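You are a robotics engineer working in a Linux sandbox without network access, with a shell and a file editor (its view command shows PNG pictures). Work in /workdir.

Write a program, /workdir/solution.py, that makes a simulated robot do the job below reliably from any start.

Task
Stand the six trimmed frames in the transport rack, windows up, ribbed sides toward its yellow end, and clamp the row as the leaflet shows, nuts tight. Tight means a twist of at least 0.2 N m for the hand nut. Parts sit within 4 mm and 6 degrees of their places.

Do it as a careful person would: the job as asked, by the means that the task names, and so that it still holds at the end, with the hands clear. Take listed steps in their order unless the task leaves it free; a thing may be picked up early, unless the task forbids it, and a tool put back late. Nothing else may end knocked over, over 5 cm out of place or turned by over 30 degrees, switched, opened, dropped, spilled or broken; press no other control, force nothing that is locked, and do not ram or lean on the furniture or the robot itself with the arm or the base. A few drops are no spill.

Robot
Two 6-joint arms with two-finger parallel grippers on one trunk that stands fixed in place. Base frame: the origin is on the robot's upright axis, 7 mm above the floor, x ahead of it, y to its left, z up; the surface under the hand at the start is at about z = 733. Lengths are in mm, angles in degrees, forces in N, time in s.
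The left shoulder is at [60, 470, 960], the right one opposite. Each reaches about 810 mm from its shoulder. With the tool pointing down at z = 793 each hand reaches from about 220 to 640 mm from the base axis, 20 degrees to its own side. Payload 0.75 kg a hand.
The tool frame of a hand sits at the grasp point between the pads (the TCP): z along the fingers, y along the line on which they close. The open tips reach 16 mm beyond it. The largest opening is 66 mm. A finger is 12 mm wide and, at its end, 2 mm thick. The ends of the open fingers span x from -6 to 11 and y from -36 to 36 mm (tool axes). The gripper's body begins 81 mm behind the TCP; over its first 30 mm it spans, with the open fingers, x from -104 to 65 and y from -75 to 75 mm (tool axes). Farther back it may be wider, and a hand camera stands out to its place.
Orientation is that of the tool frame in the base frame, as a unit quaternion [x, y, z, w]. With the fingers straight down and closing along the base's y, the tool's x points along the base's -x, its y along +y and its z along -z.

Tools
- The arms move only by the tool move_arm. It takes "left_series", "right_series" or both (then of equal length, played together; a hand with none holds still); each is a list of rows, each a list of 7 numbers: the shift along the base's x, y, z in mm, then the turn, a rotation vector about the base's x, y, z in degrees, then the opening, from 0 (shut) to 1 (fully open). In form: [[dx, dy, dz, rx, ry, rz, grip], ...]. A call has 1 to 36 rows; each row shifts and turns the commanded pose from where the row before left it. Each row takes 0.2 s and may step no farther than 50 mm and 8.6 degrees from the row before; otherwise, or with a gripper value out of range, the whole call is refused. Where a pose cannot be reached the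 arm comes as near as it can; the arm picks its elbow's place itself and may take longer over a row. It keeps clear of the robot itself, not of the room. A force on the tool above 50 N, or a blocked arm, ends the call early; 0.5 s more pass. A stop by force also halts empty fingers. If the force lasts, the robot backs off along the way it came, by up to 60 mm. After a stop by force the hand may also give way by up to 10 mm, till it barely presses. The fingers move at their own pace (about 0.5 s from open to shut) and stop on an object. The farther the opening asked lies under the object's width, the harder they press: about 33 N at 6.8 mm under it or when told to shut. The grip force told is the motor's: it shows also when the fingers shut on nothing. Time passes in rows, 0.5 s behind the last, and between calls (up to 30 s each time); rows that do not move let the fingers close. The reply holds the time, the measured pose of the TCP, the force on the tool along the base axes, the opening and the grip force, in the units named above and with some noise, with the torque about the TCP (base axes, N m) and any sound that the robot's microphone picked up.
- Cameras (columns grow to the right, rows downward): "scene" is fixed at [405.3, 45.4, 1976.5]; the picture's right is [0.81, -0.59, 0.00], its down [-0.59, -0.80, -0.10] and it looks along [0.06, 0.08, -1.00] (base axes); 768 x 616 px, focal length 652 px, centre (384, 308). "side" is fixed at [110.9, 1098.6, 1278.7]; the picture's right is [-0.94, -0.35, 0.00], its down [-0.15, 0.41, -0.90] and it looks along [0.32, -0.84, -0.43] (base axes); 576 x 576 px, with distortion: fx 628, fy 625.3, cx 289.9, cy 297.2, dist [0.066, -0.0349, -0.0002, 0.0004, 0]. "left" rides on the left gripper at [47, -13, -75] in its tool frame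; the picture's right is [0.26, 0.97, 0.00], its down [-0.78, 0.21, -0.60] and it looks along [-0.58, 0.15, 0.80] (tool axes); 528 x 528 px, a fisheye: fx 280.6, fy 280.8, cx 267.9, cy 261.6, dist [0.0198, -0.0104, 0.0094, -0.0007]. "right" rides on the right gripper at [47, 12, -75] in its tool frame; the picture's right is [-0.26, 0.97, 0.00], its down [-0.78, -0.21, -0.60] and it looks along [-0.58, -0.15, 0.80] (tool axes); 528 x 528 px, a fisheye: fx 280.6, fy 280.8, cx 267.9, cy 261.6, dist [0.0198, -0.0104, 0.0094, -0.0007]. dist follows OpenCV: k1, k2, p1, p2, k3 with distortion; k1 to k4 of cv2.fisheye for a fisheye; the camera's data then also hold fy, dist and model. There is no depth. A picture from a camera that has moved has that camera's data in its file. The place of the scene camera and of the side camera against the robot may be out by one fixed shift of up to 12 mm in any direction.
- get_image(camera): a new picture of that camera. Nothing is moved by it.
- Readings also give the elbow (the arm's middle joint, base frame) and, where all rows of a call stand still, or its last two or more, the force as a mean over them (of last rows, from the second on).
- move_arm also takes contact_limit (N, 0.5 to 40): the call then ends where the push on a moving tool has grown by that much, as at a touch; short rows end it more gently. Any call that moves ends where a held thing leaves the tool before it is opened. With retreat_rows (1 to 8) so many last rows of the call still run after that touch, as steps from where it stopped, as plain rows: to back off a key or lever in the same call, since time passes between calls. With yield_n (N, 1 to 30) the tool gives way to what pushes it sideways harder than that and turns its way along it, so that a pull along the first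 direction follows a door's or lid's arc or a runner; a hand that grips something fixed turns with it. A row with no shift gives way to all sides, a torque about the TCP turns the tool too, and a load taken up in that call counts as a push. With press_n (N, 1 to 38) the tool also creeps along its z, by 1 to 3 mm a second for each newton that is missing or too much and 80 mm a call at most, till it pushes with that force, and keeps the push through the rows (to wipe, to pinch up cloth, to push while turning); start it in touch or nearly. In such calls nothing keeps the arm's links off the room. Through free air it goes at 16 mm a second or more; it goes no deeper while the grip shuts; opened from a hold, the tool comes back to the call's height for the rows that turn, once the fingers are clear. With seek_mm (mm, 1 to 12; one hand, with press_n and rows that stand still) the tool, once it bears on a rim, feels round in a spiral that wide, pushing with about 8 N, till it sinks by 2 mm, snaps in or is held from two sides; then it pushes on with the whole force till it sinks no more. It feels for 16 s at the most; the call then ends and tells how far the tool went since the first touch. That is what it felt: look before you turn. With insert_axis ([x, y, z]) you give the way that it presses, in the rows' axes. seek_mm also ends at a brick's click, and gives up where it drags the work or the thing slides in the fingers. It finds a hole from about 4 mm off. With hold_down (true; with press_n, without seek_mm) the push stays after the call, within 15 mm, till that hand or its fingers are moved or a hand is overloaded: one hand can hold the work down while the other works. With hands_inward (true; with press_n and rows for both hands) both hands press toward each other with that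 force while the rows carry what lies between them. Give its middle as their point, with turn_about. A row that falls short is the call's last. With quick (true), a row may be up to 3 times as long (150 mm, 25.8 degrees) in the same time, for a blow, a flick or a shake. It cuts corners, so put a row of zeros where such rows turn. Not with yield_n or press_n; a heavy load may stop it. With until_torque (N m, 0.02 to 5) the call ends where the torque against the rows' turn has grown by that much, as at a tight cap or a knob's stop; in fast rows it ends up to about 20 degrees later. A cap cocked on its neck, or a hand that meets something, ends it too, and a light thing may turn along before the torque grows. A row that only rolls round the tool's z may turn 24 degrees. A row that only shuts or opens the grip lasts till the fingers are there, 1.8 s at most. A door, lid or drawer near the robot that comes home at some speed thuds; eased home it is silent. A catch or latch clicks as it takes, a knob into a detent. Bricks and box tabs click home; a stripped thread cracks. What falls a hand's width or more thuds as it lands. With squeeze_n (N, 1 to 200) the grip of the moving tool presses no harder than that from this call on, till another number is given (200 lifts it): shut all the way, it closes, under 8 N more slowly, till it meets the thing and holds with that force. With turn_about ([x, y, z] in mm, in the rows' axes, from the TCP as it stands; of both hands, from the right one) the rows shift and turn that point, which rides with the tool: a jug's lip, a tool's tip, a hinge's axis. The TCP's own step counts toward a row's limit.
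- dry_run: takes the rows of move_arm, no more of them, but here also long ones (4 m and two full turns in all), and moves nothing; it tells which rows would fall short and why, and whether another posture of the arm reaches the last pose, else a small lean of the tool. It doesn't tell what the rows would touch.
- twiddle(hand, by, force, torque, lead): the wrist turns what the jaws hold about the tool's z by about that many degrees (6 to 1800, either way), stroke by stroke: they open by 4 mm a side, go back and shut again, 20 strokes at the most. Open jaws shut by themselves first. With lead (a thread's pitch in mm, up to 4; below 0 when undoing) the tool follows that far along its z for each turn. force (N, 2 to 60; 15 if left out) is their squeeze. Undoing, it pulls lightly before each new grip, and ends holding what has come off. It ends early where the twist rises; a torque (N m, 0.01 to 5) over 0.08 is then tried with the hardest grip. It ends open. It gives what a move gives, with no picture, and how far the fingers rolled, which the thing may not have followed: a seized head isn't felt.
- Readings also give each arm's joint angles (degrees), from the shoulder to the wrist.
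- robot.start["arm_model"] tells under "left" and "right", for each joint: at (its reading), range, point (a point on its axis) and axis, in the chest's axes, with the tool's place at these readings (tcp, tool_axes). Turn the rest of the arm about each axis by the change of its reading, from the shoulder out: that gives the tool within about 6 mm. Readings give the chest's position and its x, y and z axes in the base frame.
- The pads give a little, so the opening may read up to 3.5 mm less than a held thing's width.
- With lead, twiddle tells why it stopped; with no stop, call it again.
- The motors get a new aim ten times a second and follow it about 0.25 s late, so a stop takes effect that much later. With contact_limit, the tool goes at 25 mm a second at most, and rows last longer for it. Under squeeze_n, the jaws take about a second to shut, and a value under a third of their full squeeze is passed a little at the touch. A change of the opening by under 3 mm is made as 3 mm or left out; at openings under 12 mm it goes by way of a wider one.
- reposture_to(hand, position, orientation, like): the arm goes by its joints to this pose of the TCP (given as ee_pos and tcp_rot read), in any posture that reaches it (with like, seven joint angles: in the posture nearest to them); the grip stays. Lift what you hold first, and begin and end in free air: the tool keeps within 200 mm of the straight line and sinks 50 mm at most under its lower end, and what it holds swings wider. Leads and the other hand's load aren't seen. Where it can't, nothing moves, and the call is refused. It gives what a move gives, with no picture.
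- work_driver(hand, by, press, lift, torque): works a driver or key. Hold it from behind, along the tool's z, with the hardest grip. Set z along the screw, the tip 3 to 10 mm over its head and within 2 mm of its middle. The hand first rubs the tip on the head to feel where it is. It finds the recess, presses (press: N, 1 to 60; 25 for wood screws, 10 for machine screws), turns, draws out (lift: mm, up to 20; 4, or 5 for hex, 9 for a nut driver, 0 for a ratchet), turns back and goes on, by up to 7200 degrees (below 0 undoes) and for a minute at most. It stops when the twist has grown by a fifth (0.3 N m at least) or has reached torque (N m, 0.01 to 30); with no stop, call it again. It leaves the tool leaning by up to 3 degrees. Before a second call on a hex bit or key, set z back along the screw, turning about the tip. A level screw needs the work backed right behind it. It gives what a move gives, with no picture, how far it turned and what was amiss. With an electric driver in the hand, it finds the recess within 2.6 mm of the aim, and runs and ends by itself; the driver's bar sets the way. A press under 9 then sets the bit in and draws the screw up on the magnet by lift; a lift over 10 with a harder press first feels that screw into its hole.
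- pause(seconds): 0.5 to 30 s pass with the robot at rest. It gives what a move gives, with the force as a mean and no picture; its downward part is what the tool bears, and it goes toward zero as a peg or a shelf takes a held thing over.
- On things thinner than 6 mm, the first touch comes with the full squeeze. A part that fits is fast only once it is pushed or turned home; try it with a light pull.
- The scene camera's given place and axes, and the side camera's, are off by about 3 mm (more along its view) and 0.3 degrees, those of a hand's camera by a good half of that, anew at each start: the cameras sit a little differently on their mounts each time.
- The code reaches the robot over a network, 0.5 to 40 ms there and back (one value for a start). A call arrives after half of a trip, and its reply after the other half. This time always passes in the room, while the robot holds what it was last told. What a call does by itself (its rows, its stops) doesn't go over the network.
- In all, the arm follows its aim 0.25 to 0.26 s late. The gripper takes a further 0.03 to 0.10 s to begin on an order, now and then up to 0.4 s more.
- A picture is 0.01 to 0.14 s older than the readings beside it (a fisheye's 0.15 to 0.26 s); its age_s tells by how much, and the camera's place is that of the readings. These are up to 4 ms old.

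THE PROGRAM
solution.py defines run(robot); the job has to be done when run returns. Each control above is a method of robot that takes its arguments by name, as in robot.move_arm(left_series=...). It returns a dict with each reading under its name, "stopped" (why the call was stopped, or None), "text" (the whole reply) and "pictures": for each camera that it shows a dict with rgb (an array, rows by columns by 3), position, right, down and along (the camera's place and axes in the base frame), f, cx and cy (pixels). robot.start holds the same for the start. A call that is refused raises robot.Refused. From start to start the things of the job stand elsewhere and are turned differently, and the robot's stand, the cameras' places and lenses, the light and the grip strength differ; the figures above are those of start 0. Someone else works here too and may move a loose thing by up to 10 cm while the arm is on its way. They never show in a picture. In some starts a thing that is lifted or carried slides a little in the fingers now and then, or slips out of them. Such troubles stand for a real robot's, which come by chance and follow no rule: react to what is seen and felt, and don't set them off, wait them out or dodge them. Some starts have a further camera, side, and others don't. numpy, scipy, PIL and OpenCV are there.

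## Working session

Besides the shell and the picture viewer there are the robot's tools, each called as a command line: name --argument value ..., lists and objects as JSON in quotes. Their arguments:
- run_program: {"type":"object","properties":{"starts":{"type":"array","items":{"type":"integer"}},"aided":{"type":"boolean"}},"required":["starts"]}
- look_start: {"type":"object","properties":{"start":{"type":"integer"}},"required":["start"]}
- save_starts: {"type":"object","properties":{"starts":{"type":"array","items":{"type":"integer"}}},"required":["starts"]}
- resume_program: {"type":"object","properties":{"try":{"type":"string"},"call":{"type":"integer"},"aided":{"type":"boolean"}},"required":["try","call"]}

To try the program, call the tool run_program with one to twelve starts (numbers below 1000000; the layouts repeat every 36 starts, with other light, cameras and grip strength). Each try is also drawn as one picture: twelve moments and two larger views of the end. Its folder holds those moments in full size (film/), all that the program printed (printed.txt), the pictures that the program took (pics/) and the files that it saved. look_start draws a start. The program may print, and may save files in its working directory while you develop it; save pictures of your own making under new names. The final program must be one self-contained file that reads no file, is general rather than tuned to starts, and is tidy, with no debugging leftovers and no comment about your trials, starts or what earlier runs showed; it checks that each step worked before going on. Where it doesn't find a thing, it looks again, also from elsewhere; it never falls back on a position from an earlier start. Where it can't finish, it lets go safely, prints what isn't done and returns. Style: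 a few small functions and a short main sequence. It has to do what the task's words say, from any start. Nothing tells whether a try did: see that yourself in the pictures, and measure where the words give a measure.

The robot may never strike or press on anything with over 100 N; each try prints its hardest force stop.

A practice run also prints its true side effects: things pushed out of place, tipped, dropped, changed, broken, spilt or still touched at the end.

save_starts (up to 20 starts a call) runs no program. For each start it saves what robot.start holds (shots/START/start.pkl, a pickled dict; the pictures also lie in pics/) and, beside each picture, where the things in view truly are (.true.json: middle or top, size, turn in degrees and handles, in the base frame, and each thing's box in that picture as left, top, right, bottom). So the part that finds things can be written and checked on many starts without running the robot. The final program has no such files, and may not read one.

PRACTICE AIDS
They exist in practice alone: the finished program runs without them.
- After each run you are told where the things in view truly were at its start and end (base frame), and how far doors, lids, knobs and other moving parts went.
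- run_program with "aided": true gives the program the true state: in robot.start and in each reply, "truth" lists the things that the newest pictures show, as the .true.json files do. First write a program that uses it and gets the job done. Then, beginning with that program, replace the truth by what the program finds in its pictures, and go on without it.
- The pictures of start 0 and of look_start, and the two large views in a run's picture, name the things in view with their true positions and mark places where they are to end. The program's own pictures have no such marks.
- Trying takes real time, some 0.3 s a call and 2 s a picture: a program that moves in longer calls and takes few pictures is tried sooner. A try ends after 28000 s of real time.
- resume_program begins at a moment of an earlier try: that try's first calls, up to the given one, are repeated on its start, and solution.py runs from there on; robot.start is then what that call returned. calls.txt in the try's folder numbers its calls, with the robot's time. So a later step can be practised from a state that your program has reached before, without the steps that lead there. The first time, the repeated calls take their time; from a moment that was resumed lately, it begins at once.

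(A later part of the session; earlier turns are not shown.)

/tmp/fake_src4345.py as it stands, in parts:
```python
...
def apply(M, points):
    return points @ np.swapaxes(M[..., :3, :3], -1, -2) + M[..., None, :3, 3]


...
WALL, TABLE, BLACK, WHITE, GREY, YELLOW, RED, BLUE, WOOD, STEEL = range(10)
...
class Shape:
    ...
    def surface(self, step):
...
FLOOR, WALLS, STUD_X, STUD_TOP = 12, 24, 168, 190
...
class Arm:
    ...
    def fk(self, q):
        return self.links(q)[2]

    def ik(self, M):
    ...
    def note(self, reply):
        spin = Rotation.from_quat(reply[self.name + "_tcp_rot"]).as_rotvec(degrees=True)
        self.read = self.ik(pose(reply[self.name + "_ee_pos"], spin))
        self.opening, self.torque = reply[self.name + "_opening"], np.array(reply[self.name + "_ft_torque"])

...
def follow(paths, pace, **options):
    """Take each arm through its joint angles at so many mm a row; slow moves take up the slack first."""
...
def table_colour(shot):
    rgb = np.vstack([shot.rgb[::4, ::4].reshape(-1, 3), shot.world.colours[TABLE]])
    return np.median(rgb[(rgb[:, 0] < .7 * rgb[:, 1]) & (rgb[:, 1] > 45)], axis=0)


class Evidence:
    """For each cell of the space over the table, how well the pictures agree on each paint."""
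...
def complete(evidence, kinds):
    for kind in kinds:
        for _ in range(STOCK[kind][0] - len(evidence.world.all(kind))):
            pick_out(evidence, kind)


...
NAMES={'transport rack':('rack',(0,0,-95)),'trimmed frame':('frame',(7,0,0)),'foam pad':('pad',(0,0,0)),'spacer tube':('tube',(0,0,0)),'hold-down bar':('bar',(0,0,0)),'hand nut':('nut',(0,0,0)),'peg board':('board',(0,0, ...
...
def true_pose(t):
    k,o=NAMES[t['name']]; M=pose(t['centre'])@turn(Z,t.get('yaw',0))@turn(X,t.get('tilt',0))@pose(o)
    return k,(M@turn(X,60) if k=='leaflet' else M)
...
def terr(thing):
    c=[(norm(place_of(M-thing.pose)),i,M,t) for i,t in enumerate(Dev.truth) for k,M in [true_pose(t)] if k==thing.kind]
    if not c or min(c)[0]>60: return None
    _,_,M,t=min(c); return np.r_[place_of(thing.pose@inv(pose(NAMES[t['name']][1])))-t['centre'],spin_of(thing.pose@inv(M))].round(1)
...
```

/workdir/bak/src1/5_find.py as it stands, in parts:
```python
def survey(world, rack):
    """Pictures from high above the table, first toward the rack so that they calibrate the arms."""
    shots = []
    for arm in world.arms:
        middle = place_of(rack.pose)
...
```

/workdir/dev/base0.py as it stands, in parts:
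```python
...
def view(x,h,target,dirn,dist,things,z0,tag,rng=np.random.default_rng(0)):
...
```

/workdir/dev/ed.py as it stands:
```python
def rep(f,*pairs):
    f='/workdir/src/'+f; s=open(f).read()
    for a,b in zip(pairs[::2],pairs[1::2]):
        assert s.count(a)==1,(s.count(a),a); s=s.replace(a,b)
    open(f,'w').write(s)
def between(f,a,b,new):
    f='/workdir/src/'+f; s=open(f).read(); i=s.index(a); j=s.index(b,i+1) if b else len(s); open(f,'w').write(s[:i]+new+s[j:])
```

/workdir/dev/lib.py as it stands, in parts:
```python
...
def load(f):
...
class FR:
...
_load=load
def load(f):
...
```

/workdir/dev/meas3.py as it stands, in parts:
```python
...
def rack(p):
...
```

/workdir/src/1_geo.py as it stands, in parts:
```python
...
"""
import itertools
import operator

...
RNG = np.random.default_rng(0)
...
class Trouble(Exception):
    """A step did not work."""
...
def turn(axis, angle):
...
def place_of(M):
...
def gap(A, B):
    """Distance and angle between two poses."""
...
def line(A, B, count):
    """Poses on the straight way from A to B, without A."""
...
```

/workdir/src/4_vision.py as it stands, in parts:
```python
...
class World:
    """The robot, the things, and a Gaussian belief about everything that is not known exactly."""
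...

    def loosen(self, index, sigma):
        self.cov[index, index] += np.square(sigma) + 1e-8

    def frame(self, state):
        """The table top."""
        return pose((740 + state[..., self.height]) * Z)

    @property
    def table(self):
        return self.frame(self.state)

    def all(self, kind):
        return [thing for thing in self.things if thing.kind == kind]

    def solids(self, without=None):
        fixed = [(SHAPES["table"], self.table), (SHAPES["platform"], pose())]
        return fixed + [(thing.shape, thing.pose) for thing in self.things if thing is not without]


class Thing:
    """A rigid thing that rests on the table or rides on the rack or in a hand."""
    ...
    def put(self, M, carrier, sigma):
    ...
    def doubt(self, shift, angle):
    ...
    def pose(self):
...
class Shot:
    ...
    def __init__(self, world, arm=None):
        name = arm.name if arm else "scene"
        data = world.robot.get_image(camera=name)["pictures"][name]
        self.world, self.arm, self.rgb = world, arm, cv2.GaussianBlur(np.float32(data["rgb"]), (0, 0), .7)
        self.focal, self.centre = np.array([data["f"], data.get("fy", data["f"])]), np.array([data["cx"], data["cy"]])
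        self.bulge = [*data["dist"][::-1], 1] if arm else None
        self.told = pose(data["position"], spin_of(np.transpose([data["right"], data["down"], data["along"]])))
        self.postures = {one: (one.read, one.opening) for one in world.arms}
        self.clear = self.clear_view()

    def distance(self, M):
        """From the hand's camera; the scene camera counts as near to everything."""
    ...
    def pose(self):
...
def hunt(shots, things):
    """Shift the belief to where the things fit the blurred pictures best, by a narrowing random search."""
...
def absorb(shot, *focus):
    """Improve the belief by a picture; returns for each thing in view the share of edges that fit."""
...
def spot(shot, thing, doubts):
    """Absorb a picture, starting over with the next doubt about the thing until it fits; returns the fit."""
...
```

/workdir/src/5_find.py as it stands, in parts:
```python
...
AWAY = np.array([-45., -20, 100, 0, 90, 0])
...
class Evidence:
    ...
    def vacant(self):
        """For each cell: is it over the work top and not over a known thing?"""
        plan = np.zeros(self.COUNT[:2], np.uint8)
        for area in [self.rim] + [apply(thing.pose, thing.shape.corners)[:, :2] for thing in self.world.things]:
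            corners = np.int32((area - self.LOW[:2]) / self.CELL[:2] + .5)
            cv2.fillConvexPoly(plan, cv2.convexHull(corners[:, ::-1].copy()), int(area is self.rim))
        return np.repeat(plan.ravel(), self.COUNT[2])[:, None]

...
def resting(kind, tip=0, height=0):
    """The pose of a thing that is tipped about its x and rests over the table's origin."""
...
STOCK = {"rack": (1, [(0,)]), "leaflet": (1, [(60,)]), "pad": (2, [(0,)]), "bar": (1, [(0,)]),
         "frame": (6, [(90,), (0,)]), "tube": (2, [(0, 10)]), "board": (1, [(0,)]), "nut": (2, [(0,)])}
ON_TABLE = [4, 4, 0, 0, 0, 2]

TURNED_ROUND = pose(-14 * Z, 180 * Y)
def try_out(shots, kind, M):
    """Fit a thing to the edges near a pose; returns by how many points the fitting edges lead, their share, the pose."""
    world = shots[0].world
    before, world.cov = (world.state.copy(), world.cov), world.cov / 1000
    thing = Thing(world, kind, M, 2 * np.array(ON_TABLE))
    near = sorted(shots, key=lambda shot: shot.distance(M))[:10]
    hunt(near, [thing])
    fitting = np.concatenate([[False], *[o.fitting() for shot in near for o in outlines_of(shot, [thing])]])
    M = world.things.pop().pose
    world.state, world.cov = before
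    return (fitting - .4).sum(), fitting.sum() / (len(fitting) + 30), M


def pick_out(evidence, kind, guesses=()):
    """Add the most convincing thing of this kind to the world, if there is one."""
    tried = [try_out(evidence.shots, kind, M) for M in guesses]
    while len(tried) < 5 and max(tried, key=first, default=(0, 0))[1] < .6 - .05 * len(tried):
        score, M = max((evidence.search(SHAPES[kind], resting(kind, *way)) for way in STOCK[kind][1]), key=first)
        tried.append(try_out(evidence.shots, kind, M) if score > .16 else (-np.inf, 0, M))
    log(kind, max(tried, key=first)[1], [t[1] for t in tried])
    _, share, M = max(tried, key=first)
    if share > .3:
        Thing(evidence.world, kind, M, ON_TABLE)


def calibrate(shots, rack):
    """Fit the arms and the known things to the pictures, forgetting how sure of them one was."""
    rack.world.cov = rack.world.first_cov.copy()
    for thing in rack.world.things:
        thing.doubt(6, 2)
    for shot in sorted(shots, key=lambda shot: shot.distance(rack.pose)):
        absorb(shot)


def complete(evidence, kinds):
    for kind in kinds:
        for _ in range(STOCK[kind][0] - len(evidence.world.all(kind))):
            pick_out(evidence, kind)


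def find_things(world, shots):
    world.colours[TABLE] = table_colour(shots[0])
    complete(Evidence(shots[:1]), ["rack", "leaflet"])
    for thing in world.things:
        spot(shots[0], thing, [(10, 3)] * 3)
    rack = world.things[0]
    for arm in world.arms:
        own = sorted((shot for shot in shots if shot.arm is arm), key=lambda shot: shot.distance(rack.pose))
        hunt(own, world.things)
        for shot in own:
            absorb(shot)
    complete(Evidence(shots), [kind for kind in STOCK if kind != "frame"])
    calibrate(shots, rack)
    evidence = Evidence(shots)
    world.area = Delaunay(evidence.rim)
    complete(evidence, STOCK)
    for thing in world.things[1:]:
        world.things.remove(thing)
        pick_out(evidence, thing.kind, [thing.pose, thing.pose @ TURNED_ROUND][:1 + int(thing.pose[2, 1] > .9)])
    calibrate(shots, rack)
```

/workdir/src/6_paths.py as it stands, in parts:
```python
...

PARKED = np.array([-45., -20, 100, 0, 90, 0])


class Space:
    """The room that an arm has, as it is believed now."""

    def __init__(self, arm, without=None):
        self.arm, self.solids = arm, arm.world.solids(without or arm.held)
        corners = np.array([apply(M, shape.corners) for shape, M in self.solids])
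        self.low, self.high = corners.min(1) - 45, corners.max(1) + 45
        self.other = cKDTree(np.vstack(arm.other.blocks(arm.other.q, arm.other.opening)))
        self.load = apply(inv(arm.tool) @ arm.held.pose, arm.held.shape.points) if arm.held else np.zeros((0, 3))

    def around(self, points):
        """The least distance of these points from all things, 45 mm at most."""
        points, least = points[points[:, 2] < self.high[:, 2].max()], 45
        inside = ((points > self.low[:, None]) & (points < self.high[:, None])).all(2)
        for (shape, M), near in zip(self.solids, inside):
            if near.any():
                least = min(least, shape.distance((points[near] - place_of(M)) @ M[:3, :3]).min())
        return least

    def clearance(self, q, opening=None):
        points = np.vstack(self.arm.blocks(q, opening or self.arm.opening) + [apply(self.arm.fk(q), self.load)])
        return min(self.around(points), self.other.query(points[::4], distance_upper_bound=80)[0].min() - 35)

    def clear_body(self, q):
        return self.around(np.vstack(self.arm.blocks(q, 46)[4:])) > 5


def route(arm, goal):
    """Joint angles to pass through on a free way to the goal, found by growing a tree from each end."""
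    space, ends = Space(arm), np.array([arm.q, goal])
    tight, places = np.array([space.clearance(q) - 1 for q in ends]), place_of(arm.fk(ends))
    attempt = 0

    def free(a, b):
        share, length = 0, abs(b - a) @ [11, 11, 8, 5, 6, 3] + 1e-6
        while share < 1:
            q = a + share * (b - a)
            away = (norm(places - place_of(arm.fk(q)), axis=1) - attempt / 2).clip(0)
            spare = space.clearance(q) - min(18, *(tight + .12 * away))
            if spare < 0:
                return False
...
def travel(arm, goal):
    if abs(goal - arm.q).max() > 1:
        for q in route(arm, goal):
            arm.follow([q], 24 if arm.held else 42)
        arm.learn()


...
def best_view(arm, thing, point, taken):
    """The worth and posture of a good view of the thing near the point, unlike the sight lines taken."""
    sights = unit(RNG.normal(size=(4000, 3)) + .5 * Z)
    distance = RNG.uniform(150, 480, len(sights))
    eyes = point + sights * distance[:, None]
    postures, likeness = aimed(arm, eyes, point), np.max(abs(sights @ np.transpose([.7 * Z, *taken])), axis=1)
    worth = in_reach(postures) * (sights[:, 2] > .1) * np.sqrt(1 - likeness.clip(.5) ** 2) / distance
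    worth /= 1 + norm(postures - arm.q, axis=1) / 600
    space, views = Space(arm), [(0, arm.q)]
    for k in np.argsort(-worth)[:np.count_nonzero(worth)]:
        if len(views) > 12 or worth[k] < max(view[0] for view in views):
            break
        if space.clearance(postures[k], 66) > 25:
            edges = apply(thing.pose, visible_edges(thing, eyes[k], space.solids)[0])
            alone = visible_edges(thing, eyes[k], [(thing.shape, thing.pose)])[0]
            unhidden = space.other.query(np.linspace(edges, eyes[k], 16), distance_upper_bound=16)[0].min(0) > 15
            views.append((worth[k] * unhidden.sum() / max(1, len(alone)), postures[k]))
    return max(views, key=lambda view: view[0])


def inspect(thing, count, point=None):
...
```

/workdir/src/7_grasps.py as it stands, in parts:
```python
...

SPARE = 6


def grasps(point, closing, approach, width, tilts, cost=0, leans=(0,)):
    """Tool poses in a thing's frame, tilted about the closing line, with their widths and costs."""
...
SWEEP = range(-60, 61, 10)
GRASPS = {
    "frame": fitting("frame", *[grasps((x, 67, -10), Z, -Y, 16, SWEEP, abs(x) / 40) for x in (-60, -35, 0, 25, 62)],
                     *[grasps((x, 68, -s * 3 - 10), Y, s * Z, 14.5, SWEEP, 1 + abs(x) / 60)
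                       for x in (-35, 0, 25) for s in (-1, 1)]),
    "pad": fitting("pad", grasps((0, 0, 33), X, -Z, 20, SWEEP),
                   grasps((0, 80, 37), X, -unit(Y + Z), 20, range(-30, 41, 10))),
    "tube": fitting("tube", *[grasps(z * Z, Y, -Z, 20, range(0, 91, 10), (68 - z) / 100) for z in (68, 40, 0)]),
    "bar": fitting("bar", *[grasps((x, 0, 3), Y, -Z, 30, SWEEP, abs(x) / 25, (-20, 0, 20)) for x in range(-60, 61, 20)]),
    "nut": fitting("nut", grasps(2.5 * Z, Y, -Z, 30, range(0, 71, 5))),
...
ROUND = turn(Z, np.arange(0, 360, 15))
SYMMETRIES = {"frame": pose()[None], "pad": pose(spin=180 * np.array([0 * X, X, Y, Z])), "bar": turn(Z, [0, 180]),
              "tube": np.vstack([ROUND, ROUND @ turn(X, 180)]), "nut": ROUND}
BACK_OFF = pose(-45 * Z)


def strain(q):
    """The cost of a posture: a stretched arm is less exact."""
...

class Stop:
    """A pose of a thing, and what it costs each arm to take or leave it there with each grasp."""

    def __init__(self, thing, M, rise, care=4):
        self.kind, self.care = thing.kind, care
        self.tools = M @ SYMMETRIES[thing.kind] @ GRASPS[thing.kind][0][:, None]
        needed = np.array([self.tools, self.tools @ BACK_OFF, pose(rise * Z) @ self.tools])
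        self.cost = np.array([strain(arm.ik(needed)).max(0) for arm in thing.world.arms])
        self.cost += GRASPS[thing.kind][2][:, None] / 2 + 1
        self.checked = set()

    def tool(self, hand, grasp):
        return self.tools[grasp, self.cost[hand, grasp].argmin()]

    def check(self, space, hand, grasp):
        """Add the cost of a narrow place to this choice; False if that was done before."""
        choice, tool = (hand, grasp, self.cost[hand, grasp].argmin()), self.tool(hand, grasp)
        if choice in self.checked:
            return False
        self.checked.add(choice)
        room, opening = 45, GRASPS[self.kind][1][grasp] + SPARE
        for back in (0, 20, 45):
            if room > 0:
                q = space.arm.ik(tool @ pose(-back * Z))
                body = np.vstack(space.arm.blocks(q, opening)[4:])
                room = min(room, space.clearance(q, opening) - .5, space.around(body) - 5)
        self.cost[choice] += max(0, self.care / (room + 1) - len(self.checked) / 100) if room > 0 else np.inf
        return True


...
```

run_program --starts '[6]' --aided true

```text
start 6: the program ran to its end; ended at 48 s after 54 calls; force stops 0; side effects: none; picture: runs/024_start6/film.png
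truly, at the start (base frame, mm): transport rack middle [573.0, 42.0, 843.0], turned -97.0 degrees; trimmed frame middle [578.0, 286.0, 823.0], turned -2.0 degrees; trimmed frame middle [574.0, 346.0, 823.0], turned 175.0 degrees; trimmed frame middle [578.0, 415.0, 823.0], turned -4.0 degrees; trimmed frame middle [612.0, 478.0, 823.0], turned 180.0 degrees; trimmed frame middle [415.0, -326.0, 766.0], turned 83.0 degrees; trimmed frame middle [690.0, -316.0, 766.0], turned -72.0 degrees; foam pad middle [424.0, 148.0, 793.0], turned -11.0 degrees; spacer tube middle [406.0, 382.0, 836.0], turned -85.0 degrees; foam pad middle [398.0, -76.0, 793.0], turned 0.0 degrees; spacer tube middle [411.0, 322.0, 836.0], turned -85.0 degrees; hold-down bar middle [346.0, -7.0, 756.0], turned -93.0 degrees; hand nut middle [426.0, 453.0, 756.0], turned 133.0 degrees; hand nut middle [503.0, 585.0, 756.0], turned -81.0 degrees; peg board middle [409.0, 352.0, 768.0], turned -85.0 degrees
truly, at the end (base frame, mm): transport rack middle [573.0, 42.0, 843.0], turned -97.0 degrees; trimmed frame middle [578.0, 286.0, 823.0], turned -2.0 degrees; trimmed frame middle [574.0, 346.0, 823.0], turned 175.0 degrees; trimmed frame middle [578.0, 415.0, 823.0], turned -4.0 degrees; trimmed frame middle [612.0, 478.0, 823.0], turned 180.0 degrees; trimmed frame middle [415.0, -326.0, 766.0], turned 83.0 degrees; trimmed frame middle [690.0, -316.0, 766.0], turned -72.0 degrees; foam pad middle [424.0, 148.0, 793.0], turned -11.0 degrees; spacer tube middle [406.0, 382.0, 836.0], turned -85.0 degrees; foam pad middle [398.0, -76.0, 793.0], turned 0.0 degrees; spacer tube middle [411.0, 322.0, 836.0], turned -85.0 degrees; hold-down bar middle [346.0, -7.0, 756.0], turned -93.0 degrees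; hand nut middle [426.0, 453.0, 756.0], turned 133.0 degrees; hand nut middle [503.0, 585.0, 756.0], turned -81.0 degrees; peg board middle [409.0, 352.0, 768.0], turned -85.0 degrees; leaflet middle [830.0, 99.0, 881.0], turned -98.0 degrees
```

```bash
cd /workdir; cat runs/023*/log.txt; cat dev/kfit2.py | head -40
```

```text
from kfit import *
def fk2(h,q,y):
    s=SIGN[h]; e=lambda k:T(rv(y[6*k+3:6*k+6]),y[6*k:6*k+3])
    return T(p=shoulder(h))@e(0)@T(rz(s*q[0]))@e(1)@T(ry(q[1]))@T(p=[UA,0,UB])@e(2)@T(ry(q[2]))@T(p=[0,0,FA])@e(3)@T(rz(s*q[3]))@e(4)@T(ry(q[4]))@e(5)@T(rz(s*q[5]))@T(p=[0,0,TL])
for run in('005_start9','005_start4','005_start0'):
    BA=pickle.load(open(f'ba_{run}.pkl','rb')); D=[]; Al=[]
    for r in sorted({k[0] for k in BA}):
        for d in pickle.load(open(f'../runs/{r}/log.pkl','rb')):
            if d['cam'] in SIGN:
                d['q']=fineq(d,d['cam']); d['m']=inv(fk(d['cam'],d['q']))@camT(d['pic']); d['key']=(r,d['name']); Al.append(d)
            if (r,d['name']) in BA and BA[r,d['name']][1]>600: d['C']=BA[r,d['name']][0]; D.append(d)
    def cam(d,x):
        h=d['cam']; y=x[7:49] if h=='left' else x[49:]
        return fk2(h,d['q'],y)@d['m']@T(rv(y[39:42]),y[36:39])
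    def meas(C,x):
        Cm=C.copy(); Cm[:3,3]=(Cm[:3,3]-[500,0,800])*(1+x[6]/100); Cm=T(rv(x[3:6]),x[:3])@Cm; Cm[:3,3]+=[500,0,800]; return Cm
    def res(x,full=False):
        out=[]
        for d in D:
            C=cam(d,x); Cm=meas(d['C'],x); out.append(np.r_[(Cm-C)[:3,3],lg(Cm[:3,:3]@C[:3,:3].T)*8]*2)
        if full: return np.array(out)/[1,1,1,8,8,8]/2
        p=np.tile([.5]*3+[3.]*3,7); p[[5,10,16,23,28,35]]=.3
        return np.r_[np.ravel(out),x*np.r_[[.05]*6,3,p,p]]
    n=91;x=np.zeros(n)
    for it in range(3):
        r=res(x); J=np.array([(res(x+e*1e-4)-r)/1e-4 for e in np.eye(n)]).T; dx=x*0
        for k in range(10):
            w=1/(1+((r+J@dx)/(2 if k else 100))**2); w[-n:]=1; dx=-np.linalg.solve(J.T*w@J,J.T*w@r)
        x=x+dx
    r=res(x,True); print(run,'rms',r.std(0),'med',np.median(abs(r),0),'G',x[:7])
    print(np.c_[x[7:49].reshape(7,6),x[49:].reshape(7,6)])
    if run=='005_start9': pickle.dump({d['key']:cam(d,x) for d in Al},open('kposes9.pkl','wb'))
    rr=np.array([lg(cam(d,x)[:3,:3].T@meas(d['C'],x)[:3,:3]) for d in D]); print('cam frame',rr.std(0))cat: 'runs/023*/log.txt': No such file or directory
```

```bash
cd /workdir; cat runs/024*/log.txt
```

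```text
[8 14s 9/9] 0.7708671 [ 0.03  0.01 -0.01 -0.01 -0.   -0.08] [ 1.  1. -1.  1.  1. -1.]
[13 18s 13/13] 1.7278535 [ 0.    0.03 -0.05  0.    0.02  0.01] [-1.  1. -1.  1.  1.  1.]
[18 22s 18/18] 0.66775954 [ 0.01 -0.03  0.05  0.   -0.04  0.1 ] [ 1. -1.  1.  1. -1.  1.]
[23 26s 22/22] 0.7881099 [-0.01 -0.04  0.03  0.    0.01 -0.  ] [ 1. -1.  1. -1. -1.  1.]
[28 29s 26/26] 2.425909 [ 0.03 -0.07  0.09 -0.05 -0.19  0.11] [ 1. -1. -1. -1. -1.  1.]
[33 33s 30/30] 1.2414767 [ 0.   -0.02  0.03 -0.   -0.01  0.  ] [ 1.  1. -1. -1.  1. -1.]
[38 36s 34/35] 0.6368997 [-0.01  0.02 -0.02 -0.    0.   -0.01] [ 1. -1.  1. -1. -1. -1.]
[43 40s 38/39] 2.6354132 [ 0.07 -0.03  0.06 -0.13 -0.35 -0.18] [ 1. -1.  1. -1. -1. -1.]
[48 44s 43/43] 0.24794298 [ 0.01  0.03 -0.05  0.    0.02  0.01] [-1.  1. -1.  1.  1.  1.]
[53 48s 47/48] 0.6471963 [0. 0. 0. 0. 0. 0.] [-1. -1.  1.  1. -1.  1.]
```

```bash
cd /workdir/src; rm exp3.py; PYTHONPATH=../dev python3 - <<'E'
from ed import *
rep('4_vision.py','''        name = arm.name if arm else "scene"
''','''        name, at_rest = arm.name if arm else "scene", world.robot.pause(seconds=.5)
        for one in world.arms:
            one.note(at_rest)
''')
E
cd ../dev; cat > t7.py <<'E'
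exec(open('lib.py').read())
for st in eval(sys.argv[1]):
  for rep in range(3):
    w,shots,truth=load(st)
    w.colours[TABLE] = table_colour(shots[0])
    complete(Evidence(shots[:1]), ["rack", "leaflet"]); rack=w.things[0]
    o=[st,np.round([spot(shots[0], thing, [(10, 3)] * 3) for thing in w.things],1),terr(rack)[:3]]
    for arm in w.arms:
        own = sorted((shot for shot in shots if shot.arm is arm), key=lambda shot: shot.distance(rack.pose))
        hunt(own, w.things); o+=[terr(rack)[:3]]
        F=[absorb(shot) for shot in own]
        o+=[''.join(str(int(9.9*f.get(t,0))) for f in F) for t in w.things]+[terr(rack)[:3]]
    print(*o,flush=True)
E
python3 t7.py 8,23 & python3 t7.py 27,18 >b.txt; wait; cat b.txt
```

```text
8 [0.8] [2.3 1.9 9. ] [-19.4  -2.   15.2] 4344550030 [-12.9  -7.   22.4] [-17.2  -7.9   8.1] 4431433742 [-19.7 -10.1   8.9]
8 [0.8] [2.5 1.7 8.8] [ 2.5 -6.9  6. ] 5755260060 [ 6.  -2.6  6.4] [ 5.2 -3.7  8.4] 7867670698 [ 3.4 -3.9  5. ]
8 [0.8] [2.4 2.2 8.9] [-9.4 -7.3  4.7] 7767770060 [-9. -3. 13.] [-6.5  3.7 13.3] 8757580998 [-4.6  4.1  7.3]
23 [0.9 0.7] [-9.1 -1.5  3.4] [-0.4 -5.2  6.5] 8876370040 5960080070 [ 0.  -5.4 10.5] [ 4.5 -5.   9.2] 9989896778 9999889987 [ 7.8 -0.2 11.5]
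23 [0.9 0.7] [-5.5 -2.3  2.5] [ 4.1 -0.7  5.9] 8876370050 4960080070 [ 0.5 -5.6 12.1] [ 6.3  1.1 14.2] 9989896778 9999899998 [ 7.5  1.8 11.2]
23 [0.9 0.7] [-8.5 -1.3  3.5] [-7.1 -5.6  2.2] 8882470040 5960080070 [-6.5 -7.9  5.4] [ 0.6 -3.2  7.9] 9989896778 9999899967 [6.5 2.3 9.1]
27 [0.8 0.6] [ 7.3 -8.1  6.2] [  3.3  -5.5 -11.4] 6758570260 7988999979 [-2.1 -1.8 11.7] [ 0.2 -0.9 13. ] 7977560060 7979090080 [ 5.9  2.7 10.1]
27 [0.8 0.6] [  7.5 -15.3   5.9] [  7.1 -11.6   5.4] 6554460176 6988888976 [  3.2 -10.9  14.4] [ 7.9 -6.1 16.1] 6776550060 7679090070 [ 9.3 -3.4 15.1]
27 [0.8 0.6] [ 6.8 -7.3  6.1] [ 8.5 -6.2  0.4] 6657470170 7968999979 [ 1.2 -2.2  9.8] [6.1 0.1 8. ] 7977560060 7979090090 [7.9 2.1 7.9]
18 [0.8 0.7] [ 0.3 -0.5  3.5] [-1.9 -2.1 10.9] 7876650040 7874070040 [-1.5 -1.9  7.4] [-0.4 -0.8  6.4] 8889786576 7989999867 [2.6 1.4 4.4]
18 [0.8 0.7] [ 0.3 -0.6  3.2] [-0.4  2.4  5.2] 8864560040 6873070040 [-0.5  1.3  4.8] [0.2 3.2 7.2] 8889776577 7989999868 [1.7 3.2 3.6]
18 [0.8 0.7] [ 0.2 -0.9  3.3] [1.1 0.4 0.3] 7877650040 7874060040 [ 1.9 -0.4  0.9] [3.4 0.9 1.9] 8889786576 7989999867 [3.  1.5 1.6]
```

```bash
cd /workdir/src; PYTHONPATH=../dev python3 - <<'E'
from ed import *
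rep('5_find.py','''        for area in [self.rim] + [apply(thing.pose, thing.shape.corners)[:, :2] for thing in self.world.things]:
''','''        top = np.vstack([self.rim, self.rim + (150, 0)])
        for area in [top] + [apply(thing.pose, thing.shape.corners)[:, :2] for thing in self.world.things]:
''','int(area is self.rim)','int(area is top)')
E
cd ../dev; sed -i 's/\["rack", "leaflet"\]/["rack","leaflet","bar","pad","board","nut"]/; s/for t in w.things\]+/for t in w.things[:1]]+/; s/(10, 3)\] \* 3/(6, 2)]/' t7.py; python3 t7.py 8,23,2 & python3 t7.py 27,18,6 >b.txt; wait; cat b.txt
```

```text
8 [0.8 0.8 0.6 0.9 0.9] [ 3.8 -0.3  9. ] [ 3.   1.1 10.5] 7364250050 [0.3 4.  9. ] [0.2 3.6 8.9] 7756260666 [1.  2.7 6.1]
8 [0.8 0.8 0.6 0.9 0.9] [ 3.6 -0.3  9. ] [ 0.2  3.7 14.6] 6356050050 [-0.3  5.1 10.5] [-0.8  4.2  9.9] 7756260566 [0.3 3.5 6.9]
8 [0.8 1.  1.  1.  0.6 0.9 0.9] [4.1 0.1 9.5] [ 3.1  0.1 13.8] 8758360560 [-0.1  3.6  7.6] [-0.6  2.1  6.5] 9758473667 [-0.8  1.3  3.8]
23 [0.9 0.7 1.  1.  1.  0.6 1.  1. ] [-5.8 -3.1  2.6] [-4.  -3.4 -0.6] 8772270040 [-3.9 -2.7  5.6] [-1.5 -1.6  6.3] 9889897778 [4.9 3.8 6.1]
23 [0.9 0.7 1.  1.  1.  0.6 1.  1. ] [-5.3 -4.5  2.7] [-4.7 -6.4  3.6] 8772270040 [-5.9 -4.4  7. ] [-2.  -1.6  8.4] 9399897778 [3.2 1.4 5.4]
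23 [0.9 0.7 1.  1.  1.  0.6 1.  0.9] [-6.2 -3.6  3.3] [-4.9 -2.  -0.5] 8783270050 [-4.  -2.2  7.4] [-1.4 -0.   6. ] 9289898778 [4.4 3.4 4.1]
2 [0.9 1.  1.  0.9 0.9 0.6 0.9 1. ] [-2.3 12.5 -0.1] [-1.4  9.8  4.5] 8868470050 [4.7 4.7 2.9] [2.  1.7 5.3] 9988889797 [ 0.3 -0.3  2.1]
2 [0.9 1.  1.  0.9 0.6 0.9 1. ] [-2.6 12.6 -0.3] [-4.2  9.9 -8.1] 8867560050 [4.4 4.6 1.7] [3.9 3.  4.2] 9988879697 [0.5 0.1 2.6]
2 [0.9 1.  1.  0.9 0.7 0.6 0.9 1. ] [ 3.8 13.   0.2] [1.5 9.2 2.7] 8867560050 [6.4 5.3 1.9] [3.4 3.  2.8] 9988889777 [0.7 0.1 0. ]
27 [0.9 0.6 0.9 1.  1.  0.5 0.9 0.9] [ 8.4 -7.2  2.6] [ 5.9 -5.8  8.9] 6628560160 [-2.6  1.  11.5] [-2.   2.2 10.8] 6987580070 [3.8 4.6 5.1]
27 [0.9 0.5 0.5 0.5 0.8 0.9] [ 8.4 -5.3  4. ] [ 5.9 -1.4  5. ] 4468560340 [0.3 3.9 3.4] [3.7 7.  5.4] 5965450070 [6.5 8.1 4.3]
27 [0.9 0.6 0.9 1.  1.  0.5 0.8 0.9] [ 8.6 -7.2  3.4] [ 9.  -6.7  3.4] 3647560160 [-0.8  2.5 17.2] [ 0.7  5.6 19.2] 7986480060 [ 4.1  5.  10.5]
18 [0.9 0.7 1.  1.  1.  0.6 1.  1. ] [ 1.8 -0.6  2.7] [ 2.5 -1.5  4.8] 7874160040 [0.2 1.2 6.4] [-0.1  1.   6.6] 8889776577 [1.6 2.1 5.8]
18 [0.9 0.7 1.  1.  1.  0.6 1.  1. ] [ 1.7 -0.4  3.2] [ 1.5 -0.4  1.9] 7883160030 [0.3 1.7 6.5] [-0.1  2.3  6.5] 8889776577 [1.8 2.5 4.6]
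18 [0.9 0.7 1.  1.  1.  0.6 1.  1. ] [ 1.8 -0.7  3.1] [ 3.2 -0.3  8.3] 7873160030 [0.6 1.9 6.6] [1.5 2.4 5. ] 8889776576 [1.7 2.6 4.2]
6 [1.  0.8 1.  0.7 0.8 0.7 0.9 0.9] [-6.7  2.9  0.4] [-8.6  1.4 -1. ] 8978662574 [-7.4 -1.7  5.3] [-8.7 -2.2  8. ] 9887670386 [-3.   5.5  7.9]
6 [1.  0.8 1.  0.7 0.8 0.7 0.9 0.9] [-6.2  2.8  0.3] [-7.8 -0.3 -6.8] 8978662574 [-8.  -2.6  3.8] [-5.6 -0.1  3.4] 9887870996 [-2.2  6.4  5.3]
6 [1.  0.8 1.  0.7 0.8 0.7 0.9 0.9] [-6.2  2.7  0.5] [-6.4  2.6 -1.3] 8968662574 [-5.7  0.3  6.3] [-4.   1.9  6.5] 9987870986 [-1.4  6.6  7. ]
```

```bash
cd /workdir/src; PYTHONPATH=../dev python3 - <<'E'
from ed import *
between('5_find.py','def find_things',None,'''def get_bearings(world, shots):
    """Calibrate the arms from scratch, first by what the scene camera shows, then by the brighter things."""
    world.things, world.state, world.cov = [], 0 * world.state, world.first_cov.copy()
    world.colours[TABLE] = table_colour(shots[0])
    complete(Evidence(shots[:1]), ["rack", "leaflet", "bar", "pad", "board", "nut"])
    if not world.all("rack"):
        raise Trouble("the rack is not to be seen")
    spot(shots[0], world.rack, [(10, 3)] * 3)
    for arm in world.arms:
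        own = sorted((shot for shot in shots if shot.arm is arm), key=lambda shot: shot.distance(world.rack.pose))
        hunt(own, world.things)
        for shot in own:
            absorb(shot)
    world.things = [world.rack]
    complete(Evidence(shots), [kind for kind in STOCK if kind != "frame"])
    world.cov = world.first_cov.copy()
    refit(world, shots)


def find_things(world, shots):
    """Confirm each loose thing where it was, or else find it anew."""
    evidence = Evidence(shots)
    world.area = Delaunay(evidence.rim)
    complete(evidence, STOCK)
    for thing in [thing for thing in world.things[1:] if not thing.seat]:
        world.things.remove(thing)
        standing_frame = thing.kind == "frame" and thing.pose[2, 1] > .9
        pick_out(evidence, thing.kind, [thing.pose, thing.pose @ TURNED_ROUND] if standing_frame else [thing.pose])
    refit(world, shots)
''')
between('5_find.py','def calibrate','def complete','''def refit(world, shots):
    for thing in world.things:
        if not thing.seat:
            thing.doubt(6, 2)
    for shot in sorted(shots, key=lambda shot: shot.distance(world.rack.pose)):
        absorb(shot)


''')
rep('5_find.py','ON_TABLE = [4, 4, 0, 0, 0, 2]','ON_TABLE = np.array([2, 2, 0, 0, 0, 1])','2 * np.array(ON_TABLE)','4 * ON_TABLE','Thing(evidence.world, kind, M, ON_TABLE)','Thing(evidence.world, kind, M, 4 * ON_TABLE)')
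rep('4_vision.py','''    def all(self, kind):''','''    @property
    def rack(self):
        return self.things[0]

    def all(self, kind):''')
between('6_paths.py','PARKED = ','def route','''class Space:
    """The room that an arm has, as it is believed now; the other arm may be thought of in another posture."""

    def __init__(self, arm, without=None, other=None):
        self.arm, self.solids = arm, arm.world.solids(without or arm.held)
        corners = np.array([apply(M, shape.corners) for shape, M in self.solids])
        self.low, self.high = corners.min(1) - 45, corners.max(1) + 45
        self.other = cKDTree(np.vstack(arm.other.blocks(arm.other.q if other is None else other, 40)))
        carrying = arm.held and not without
        self.load = apply(inv(arm.tool) @ arm.held.pose, arm.held.shape.points) if carrying else np.zeros((0, 3))

    def distances(self, points, table=True):
        """How far each point is from all things, 45 mm at most."""
        least = np.full(len(points), 45.)
        about = ((points.max(0) > self.low) & (points.min(0) < self.high)).all(1)
        about[0] &= table
        for (shape, M), low, high in itertools.compress(zip(self.solids, self.low, self.high), about):
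            near = ((points > low) & (points < high)).all(1)
            if near.any():
                least[near] = np.minimum(least[near], shape.distance((points[near] - place_of(M)) @ M[:3, :3]))
        return least

    def clearance(self, q, opening=None):
        """The least distance of the arm and its load from anything; all but the fingertips get a margin."""
        blocks = self.arm.blocks(q, opening or self.arm.opening)
        tips = np.vstack(blocks[:4] + [apply(self.arm.fk(q), self.load)])
        points = np.vstack([tips] + blocks[4:])
        to_things = self.distances(points) - 4.5 * (np.arange(len(points)) >= len(tips))
        return min(to_things.min(), self.other.query(points[::3], distance_upper_bound=60)[0].min() - 20)

    def room(self, tool, width):
        """The clearance of the open hand as it goes to a grasp and back."""
        least = np.inf
        for q in self.arm.ik(line(tool @ BACK_OFF @ pose(-22 * Z), tool, 3))[::-1]:
            if least > 0:
                least = min(least, self.clearance(q, width + SPARE) - .5)
        return least


''')
rep('6_paths.py','class Space:','SPARE, BACK_OFF = 6, pose(-45 * Z)\n\n\nclass Space:','arm.follow([q], 24 if arm.held else 42)','follow({arm: [q]}, 32 if arm.held else 55)',
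'max(views, key=lambda view: view[0])\n\n','max(views, key=first)\n\n','max(views, key=lambda view: view[0])','max(views, key=first)')
rep('7_grasps.py','SPARE = 6\n\n\n','','BACK_OFF = pose(-45 * Z)\n','',
'''*[grasps((x, 0, 3), Y, -Z, 30, SWEEP, abs(x) / 25, (-20, 0, 20)) for x in range(-60, 61, 20)]''',
'''*[grasps((s * x, 0, 3), Y, -Z, 30, SWEEP, abs(x - 145) / 50, (-20, -10, 0, 10, 20))
                            for x in (85, 115, 145, 176) for s in (-1, 1)]''','"bar": turn(Z, [0, 180]),','"bar": pose()[None],')
between('7_grasps.py','class Stop',None,'''Hold = collections.namedtuple("Hold", "cost arm grasp width")


def holds_at(thing, M, *also):
    """For each arm and kind of grasp, the best hold on the thing at M that also reaches the further poses."""
    tools, widths, costs = GRASPS[thing.kind]
    ways, holds = SYMMETRIES[thing.kind] @ tools[:, None], {}
    needed = np.array([M @ ways @ BACK_OFF] + [place @ ways for place in (M, *also)])
    for arm in thing.world.arms:
        space = Space(arm, thing, AWAY)
        for k, strains in enumerate(strain(arm.ik(needed)).max(0)):
            for way in np.argsort(strains)[:np.isfinite(strains).sum()]:
                room = space.room(M @ ways[k, way], widths[k])
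                if room > 0:
                    hold = Hold(strains[way] + costs[k] / 2 + 4 / (room + 1), arm, ways[k, way], widths[k])
                    holds[arm, k] = min(holds.get((arm, k), hold), hold, key=first)
                if room > 3:
                    break
    return holds


def raised(M, height):
    return pose(height * Z) @ M


def stopovers(thing, count):
    """Poses in which the thing stands upright on free table."""
    world, corners = thing.world, thing.shape.corners + 8 * np.sign(thing.shape.corners)
    poses = pose(RNG.uniform((200, -600, 0), (720, 650, 0), (count, 3)), np.outer(RNG.uniform(0, 360, count), Z))
    poses = world.table @ poses @ resting(thing.kind, 90 * (thing.kind == "frame"))
    poses = poses[(world.area.find_simplex(apply(poses, corners)[..., :2]) >= 0).all(1)]
    space = Space(world.arms[0], thing)
    for point in thing.shape.surface(45):
        poses = poses[space.distances(apply(poses, point[None])[:, 0], table=False) > 22] if len(poses) else poses
    return poses


def meeting_places(thing, count):
    """Poses in the air between the arms."""
    poses = pose(RNG.uniform((300, -120, 200), (520, 120, 380), (count, 3)), RNG.normal(size=(count, 3)) * 15)
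    tips = np.full(count, 90) if thing.kind == "frame" else RNG.uniform(0, 360, count)
    return thing.world.table @ poses @ turn(Z, RNG.uniform(0, 360, count)) @ turn(X, tips)


def draw_holds(thing, holds, poses):
    """A hold drawn at random for each pose, cheap ones more often: costs, holds, tool poses."""
    costs, symmetries = np.array([hold.cost for hold in holds]), RNG.choice(SYMMETRIES[thing.kind], len(poses))
    drawn = RNG.choice(len(holds), len(poses), p=np.exp(-costs) / np.exp(-costs).sum())
    tools = poses @ symmetries @ np.array([hold.grasp for hold in holds])[drawn]
    strains = strain(holds[0].arm.ik(np.array([tools, tools @ BACK_OFF, raised(tools, 45)]))).max(0)
    return costs[drawn] + strains, [holds[k] for k in drawn], tools


def exchange(thing, takes, leaves, in_air):
    """The cheapest change from one of these holds to one of those: cost, both holds and their tool poses."""
    places = meeting_places(thing, 15000) if in_air else stopovers(thing, 15000)
    if not (takes and leaves and len(places)):
        return None
    poses = RNG.choice(places, 15000)
    (cost, old, old_tools), (more, new, new_tools) = (draw_holds(thing, holds, poses) for holds in (takes, leaves))
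    apart = norm(place_of((old_tools - new_tools) @ pose(-40 * Z)), axis=1)
    cost = cost + more + in_air * (110 / (apart + 1)) ** 3
    for k in np.argsort(cost)[:min(200, np.isfinite(cost).sum())]:
        ends = (old[k], old_tools[k]), (new[k], new_tools[k])
        if all(Space(hold.arm, thing, other.arm.ik(its_tool) if in_air else AWAY).room(tool, hold.width) > 10 * in_air
               for (hold, tool), (other, its_tool) in (ends, ends[::-1])):
            return cost[k] + 2 * (not in_air), old[k], new[k], old_tools[k], new_tools[k], in_air
    return None


def best_exchange(thing, takes, leaves):
    """By hand-over or by way of the table, whichever is cheaper."""
    found = [exchange(thing, [hold for hold in takes if hold.arm is giver], [hold for hold in leaves if hold.arm is taker], in_air)
             for giver, taker in itertools.product(thing.world.arms, repeat=2)
             for in_air in {False, giver is not taker and thing.kind != "nut"}]
    return min(filter(None, found), key=first, default=None)


Seat = collections.namedtuple("Seat", "kind local depth")
UPRIGHT, BAR_Z = turn(Z, 90) @ turn(X, 90), FLOOR + 158
SEATS = [*[Seat("frame", pose((x, 0, FLOOR + 75)) @ UPRIGHT, WALLS - FLOOR) for x in range(-105, 106, 42)],
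         *[Seat("pad", pose((s * 138.2, 0, FLOOR + .7), s * 4.5 * Y) @ pose(45 * Z), WALLS - FLOOR) for s in (-1, 1)],
         *[Seat("tube", pose((x, 0, FLOOR + 78)), STUD_TOP - FLOOR) for x in (-STUD_X, STUD_X)],
         Seat("bar", pose(BAR_Z * Z), STUD_TOP - BAR_Z + 2),
         *[Seat("nut", pose((x, 0, STUD_TOP + 5)), 3) for x in (-STUD_X, STUD_X)]]


''')
rep('1_geo.py','import itertools\n','import collections\nimport itertools\n')
E
cd ../dev; cat >> lib.py <<'E'
def fake_world(i):
    w=World(FR(i)); th={}
    for f in glob.glob(f'/workdir/shots/{i}/pics/*.true.json'):
        for t in json.load(open(f))['things']:
            if t['name'] in NAMES and abs(t['centre'][1])<750: th[t['name'],tuple(t['centre'])]=true_pose(t)
    th=sorted(th.values(),key=lambda p:p[0]!='rack'); R=th[0][1]
    w.state[w.height]=R[2,3]-740
    for k,M in th: Thing(w,k,M,[1,1,0,0,0,1])
    w.area=Delaunay(np.vstack([apply(t.pose,t.shape.corners)[:,:2] for t in w.things]))
    if not w.all('leaflet'):
        R=R@turn(Z,180*(R[1,0]>0)); Thing(w,'leaflet',R@pose((-25,225,0))@resting('leaflet',60),[1,1,0,0,0,1])
    for a in w.arms: a.read=a.wanted=AWAY; a.command=a.fk(AWAY)
    return w
E
cat > t9.py <<'E'
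exec(open('lib.py').read())
def d(h,M):
    T=M@h.grasp; return '%s%d%s@%d(%.1f)'%(h.arm.name[0].upper(),np.degrees(np.arccos(-T[2,2]*.999999)),'v' if abs(T[2,1])>.7 else 'l' if abs(T[2,1])>.1 else '',(h.grasp@pose(9*Z))[0,3]*1.001,h.cost)
for st in eval(sys.argv[1]):
    w=fake_world(st); out=[]; t0=time.time()
    for seat in SEATS:
        M=w.rack.pose@seat.local
        free=sorted((t for t in w.all(seat.kind) if not t.seat),key=lambda t:((inv(w.rack.pose)@t.pose)[0,3]>0,gap(t.pose,M)[0]))
        also=[raised(M,seat.depth+15)]+[M@turn(Z,-35)]*(seat.kind=='nut')
        if seat.kind=='bar' and M[:3,0]@free[0].pose[:3,0]<0: free[0].local=free[0].local@turn(Z,180)
        leaves=holds_at(free[0],M,*also); o=None; T={}
        for thing in free:
            T[thing]=takes=holds_at(thing,thing.pose,raised(thing.pose,45)); c=takes.keys()&leaves.keys()
            if seat.kind=='bar': o='+'.join(d(leaves[min(cc,key=lambda k:takes[k].cost+leaves[k].cost)],M) if (cc:=[k for k in c if k[0] is a]) else 'XXX%d/%d'%(sum(k[0] is a for k in takes),sum(k[0] is a for k in leaves)) for a in w.arms); break
            if c: o=d(leaves[min(c,key=lambda k:takes[k].cost+leaves[k].cost)],M); break
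        for thing in free if not o else [thing]:
            if o: break
            e=best_exchange(thing,T[thing].values(),leaves.values())
            if e: o=e[1].arm.name[0]+'_^'[e[5]]+d(e[2],M); break
        out.append(seat.kind[0]+':'+(o or 'XXX%d'%len(leaves)))
        thing.put(M@(pose(-45*Z)@turn(Y,-4.5*np.sign(seat.local[0,3]))@pose(45*Z) if seat.kind=='pad' else pose()),w,ON_TABLE); thing.seat=seat
    print(st,' '.join(out).replace('@0',''),'%.0fs'%(time.time()-t0),flush=True)
E
python3 t9.py 'range(0,18)' > a.txt & python3 t9.py 'range(18,36)' > b.txt; wait; cat a.txt b.txt | sed 's/([01]\.[0-9])//g'
```

```text
0 f:L10 f:L10 f:L20 f:L20 f:R89v@-35(2.1) f:XXX40 p:XXX0 p:L65(3.8) t:L20 t:l^R40 b:L0@-145+R20@145 n:L0 n:L45 20s
1 f:L10 f:L20 f:L30 f:R90v f:l^R40@-35 f:r_R30 p:r^L75(3.3) p:R75(2.5) t:L20 t:l^R30 b:XXX2/208+R40@145 n:L0 n:l_R20 17s
2 f:L40 f:L30@-35 f:R89v f:l^R40@-35 f:l^R30@-35 f:r_R30 p:l_L75(3.5) p:R75(2.3) t:L50 t:l^R50 b:L40@-145+R20@145 n:L20 n:l_R30 17s
3 f:R90v f:R90v@25 f:L90v f:l^R40@25 f:l_L90v(2.8) f:L89v@-35 p:R75(3.5) p:R75(2.4) t:l^R30 t:L30 b:L20@145+R20@-145 n:l_R25 n:XXX36 19s
4 f:L30 f:L30 f:R89v f:l^R40@-35 f:R89v@-35(2.1) f:l^R40@-35 p:l_L75(3.3) p:R75(2.2) t:L40 t:l^R40 b:L40@-145+R0@145 n:L15 n:l_R20 16s
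5 f:L20 f:L30 f:R89v@-35(3.4) f:R89v@-35 f:l^R40@-35 f:l^R89v@-35 p:l_L75(3.4) p:R65(3.7) t:L30 t:l^R40 b:L20@-145+R0@145 n:L10 n:l_R20 17s
6 f:L30 f:L30 f:R89v f:l_L40 f:l^R89v@-35(2.1) f:XXX18 p:l_L75(3.3) p:R75(2.4) t:L30 t:l^R40 b:L40@-145+R30@145 n:L15 n:l_R40 16s
7 f:L30 f:L40 f:R89v@-35(3.5) f:l^R40@-35 f:l^R40@-35 f:XXX40 p:r^L75(3.3) p:R75(2.2) t:L40 t:l^R40 b:L50@-176(2.5)+R10@145 n:L25 n:l_R30 18s
8 f:L40 f:L40 f:R89v f:R89v@-35(2.8) f:l^R40@-35 f:l^R89v@-35 p:l_L75(3.2) p:R75(2.7) t:L40 t:l^R40 b:L40@-145+R30@145 n:L20 n:l_R25 13s
9 f:L20 f:L10 f:L20 f:L30 f:R89v@-35(2.0) f:r_R30 p:l_L75(3.5) p:R75(2.7) t:L20 t:l^R30 b:L10l@-115(4.9)+R20@145 n:L0 n:l_R15 17s
10 f:L10 f:L20 f:L40 f:l^R40@-35 f:R89v@-35 f:R89v@25(3.0) p:l_L75(3.4) p:R75(3.6) t:L20 t:l^R20 b:L0@-145+R0@145 n:L0 n:l_R25 19s
11 f:R89v f:l^R40@-35 f:l_R40 f:l_R40 f:r_R30 f:XXX33 p:R75(3.3) p:XXX0 t:L50 t:R50 b:L30@-145+R50@115(2.6) n:L25 n:l_R30 23s
12 f:L30 f:L30 f:R89v f:R89v@-35(2.3) f:l^R40@-35 f:l^R40@-35 p:l_L75(3.3) p:R75(2.2) t:L30 t:l^R50 b:L40@-145+R10@145 n:L15 n:l_R20 16s
13 f:L20 f:L20@-35 f:R89v f:l^R90v@-35 f:l^R40@-35 f:XXX28 p:r^L75(3.3) p:R75(2.5) t:L20 t:l^R50 b:L10@-145+XXX111/34 n:L5 n:l_R40 21s
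14 f:L20 f:L30 f:L30@25(2.3) f:R89v@-35 f:l^R40@-35 f:XXX39 p:l_L75(3.6) p:R65(3.6) t:L30 t:l^R30 b:L10@-145+R20@145 n:L5 n:l_R15 22s
15 f:L30 f:L40 f:R89v f:l^R40@-35 f:R89v@-35 f:l^R40@-35 p:l_L75(3.2) p:R75(2.5) t:L40 t:l^R40 b:L20@-145+XXX131/68 n:L15 n:l_R25 22s
16 f:R89v f:R89v f:l^R89v@25(2.0) f:l^R40@-35 f:l^R89v@25(2.4) f:l^R20@-35 p:l_L75(3.5) p:R75(2.2) t:L70 t:l^R20 b:XXX57/0+R0@145 n:L50 n:l_R45 20s
17 f:L20 f:L20 f:R89v f:l_L30 f:l_L40 f:XXX15 p:l_L75(3.4) p:R75(2.4) t:L40 t:l^R50 b:L20@-145+R30@145 n:L10 n:l_R30 19s
18 f:L30 f:L30 f:R89v f:R89v@-35(2.3) f:l^R20@-35 f:l^R40@-35 p:l_L75(3.5) p:r_R65(3.9) t:L40 t:l^R20 b:L40@-145+R0@145 n:L20 n:XXX30 19s
19 f:L30 f:L40 f:R89v f:R90v@-35 f:l^R89v@-35 f:l^R40@-35 p:L75(3.7) p:R75(2.6) t:L30 t:l^R50 b:L10@-145+XXX135/44 n:L5 n:l_R25 20s
20 f:L10 f:L0 f:L10 f:L10 f:R89v@-35(2.1) f:r^L30@-35 p:XXX0 p:l^R75(2.4) t:L10 t:L50 b:L0@-145+R40@145 n:L0 n:L45 19s
21 f:L30 f:L40 f:R89v f:R90v f:l^R40@-35 f:l^R40@-35 p:l_L75(3.5) p:R75(2.3) t:L40 t:l^R40 b:L30@-145+R30@145 n:L15 n:l_R35 14s
22 f:L20 f:L30 f:L40@-35(2.3) f:R90v f:R89v@-35 f:l^R40@-35 p:L75(4.0) p:R75(2.6) t:L30 t:l^R60 b:L10@-145+R50@145 n:L10 n:l_R25 13s
23 f:L50 f:R89v f:R89v f:l^R40@-35 f:l^R89v@25(2.4) f:l^R40@-35 p:r^L75(3.5) p:R75(2.3) t:L50 t:l^R60 b:XXX102/30+R0@145 n:L30 n:l_R15 17s
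24 f:R89v f:R89v f:R89v f:l^R20@-35 f:l_R40@-35 f:l^R90v@-35 p:R75(3.4) p:XXX0 t:L70 t:R50 b:XXX39/14+R40@115(2.6) n:L50 n:l_R20 18s
25 f:L20 f:L20 f:L30 f:R90v f:l^R40@-35 f:XXX33 p:l_L75(3.4) p:R75(2.3) t:L30 t:l^R40 b:L10@-145+R40@145 n:L5 n:l_R35 14s
26 f:L30 f:L40 f:l_L40 f:R89v@-35(2.4) f:R89v@-35(2.1) f:l^R89v@-35 p:l_L75(3.4) p:R75(2.4) t:L50 t:l^R50 b:XXX141/32+R50@145 n:L25 n:l_R40 12s
27 f:L10 f:L20 f:L30 f:R89v@-35(2.3) f:l^R40@-35 f:r_R20 p:l_L75(3.4) p:R75(2.4) t:L20 t:l^R30 b:L10@-145+R10@145 n:L0 n:XXX28 18s
28 f:L30 f:L30@-35 f:R89v@-35(3.7) f:R89v@-35 f:l^R40@-35 f:l^R40@-35 p:L75(3.4) p:R75(2.3) t:L30 t:l^R40 b:L30@-145+R10@145 n:L15 n:l_R20 16s
29 f:L20 f:L10 f:L20 f:l_L30 f:R89v@25(2.4) f:R89v@25 p:XXX0 p:l^R75(2.4) t:L30 t:l^R20 b:L0@-145+R10@115 n:L5 n:XXX42 20s
30 f:L10 f:L10 f:L30 f:R90v f:l^R89v@-35 f:r_R40 p:r^L75(3.3) p:R75(2.6) t:L10 t:l^R60 b:L0@-145+XXX107/0 n:L0 n:l_R40 23s
31 f:L89v@25 f:r_R20 f:L50@25(3.1) f:r^L40@25 f:L30 f:L20(2.2) p:R75(3.1) p:r^L75(2.4) t:l^R40 t:L40 b:L40@145+R0@-115 n:l_R20 n:L15 19s
32 f:L30 f:L40 f:R89v f:R90v f:l^R40@-35 f:l^R89v@-35 p:r^L75(3.4) p:R75(2.4) t:L30 t:l^R40 b:L20@-145+R50@145(2.0) n:L15 n:l_R30 19s
33 f:L20 f:L30 f:R89v@-35 f:l^R89v@-35 f:l^R89v@-35 f:R89v@-35 p:r^L75(3.5) p:R75(2.6) t:L30 t:l^R50 b:L20@-145+XXX87/44 n:L10 n:l_R35 13s
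34 f:L20 f:L10 f:L30 f:l^R89v@-35 f:r_R89v@-35 f:XXX17 p:l_L75(3.6) p:R75(2.6) t:L30 t:l^R60 b:L10@-145+XXX87/52 n:L5 n:l_R35 17s
35 f:L10 f:L10 f:L20 f:L30 f:R89v@-35 f:R89v@-35 p:l_L75(3.4) p:R65(3.7) t:L20 t:l^R50 b:L0@-145+R30@145 n:L0 n:XXX26 17s
```

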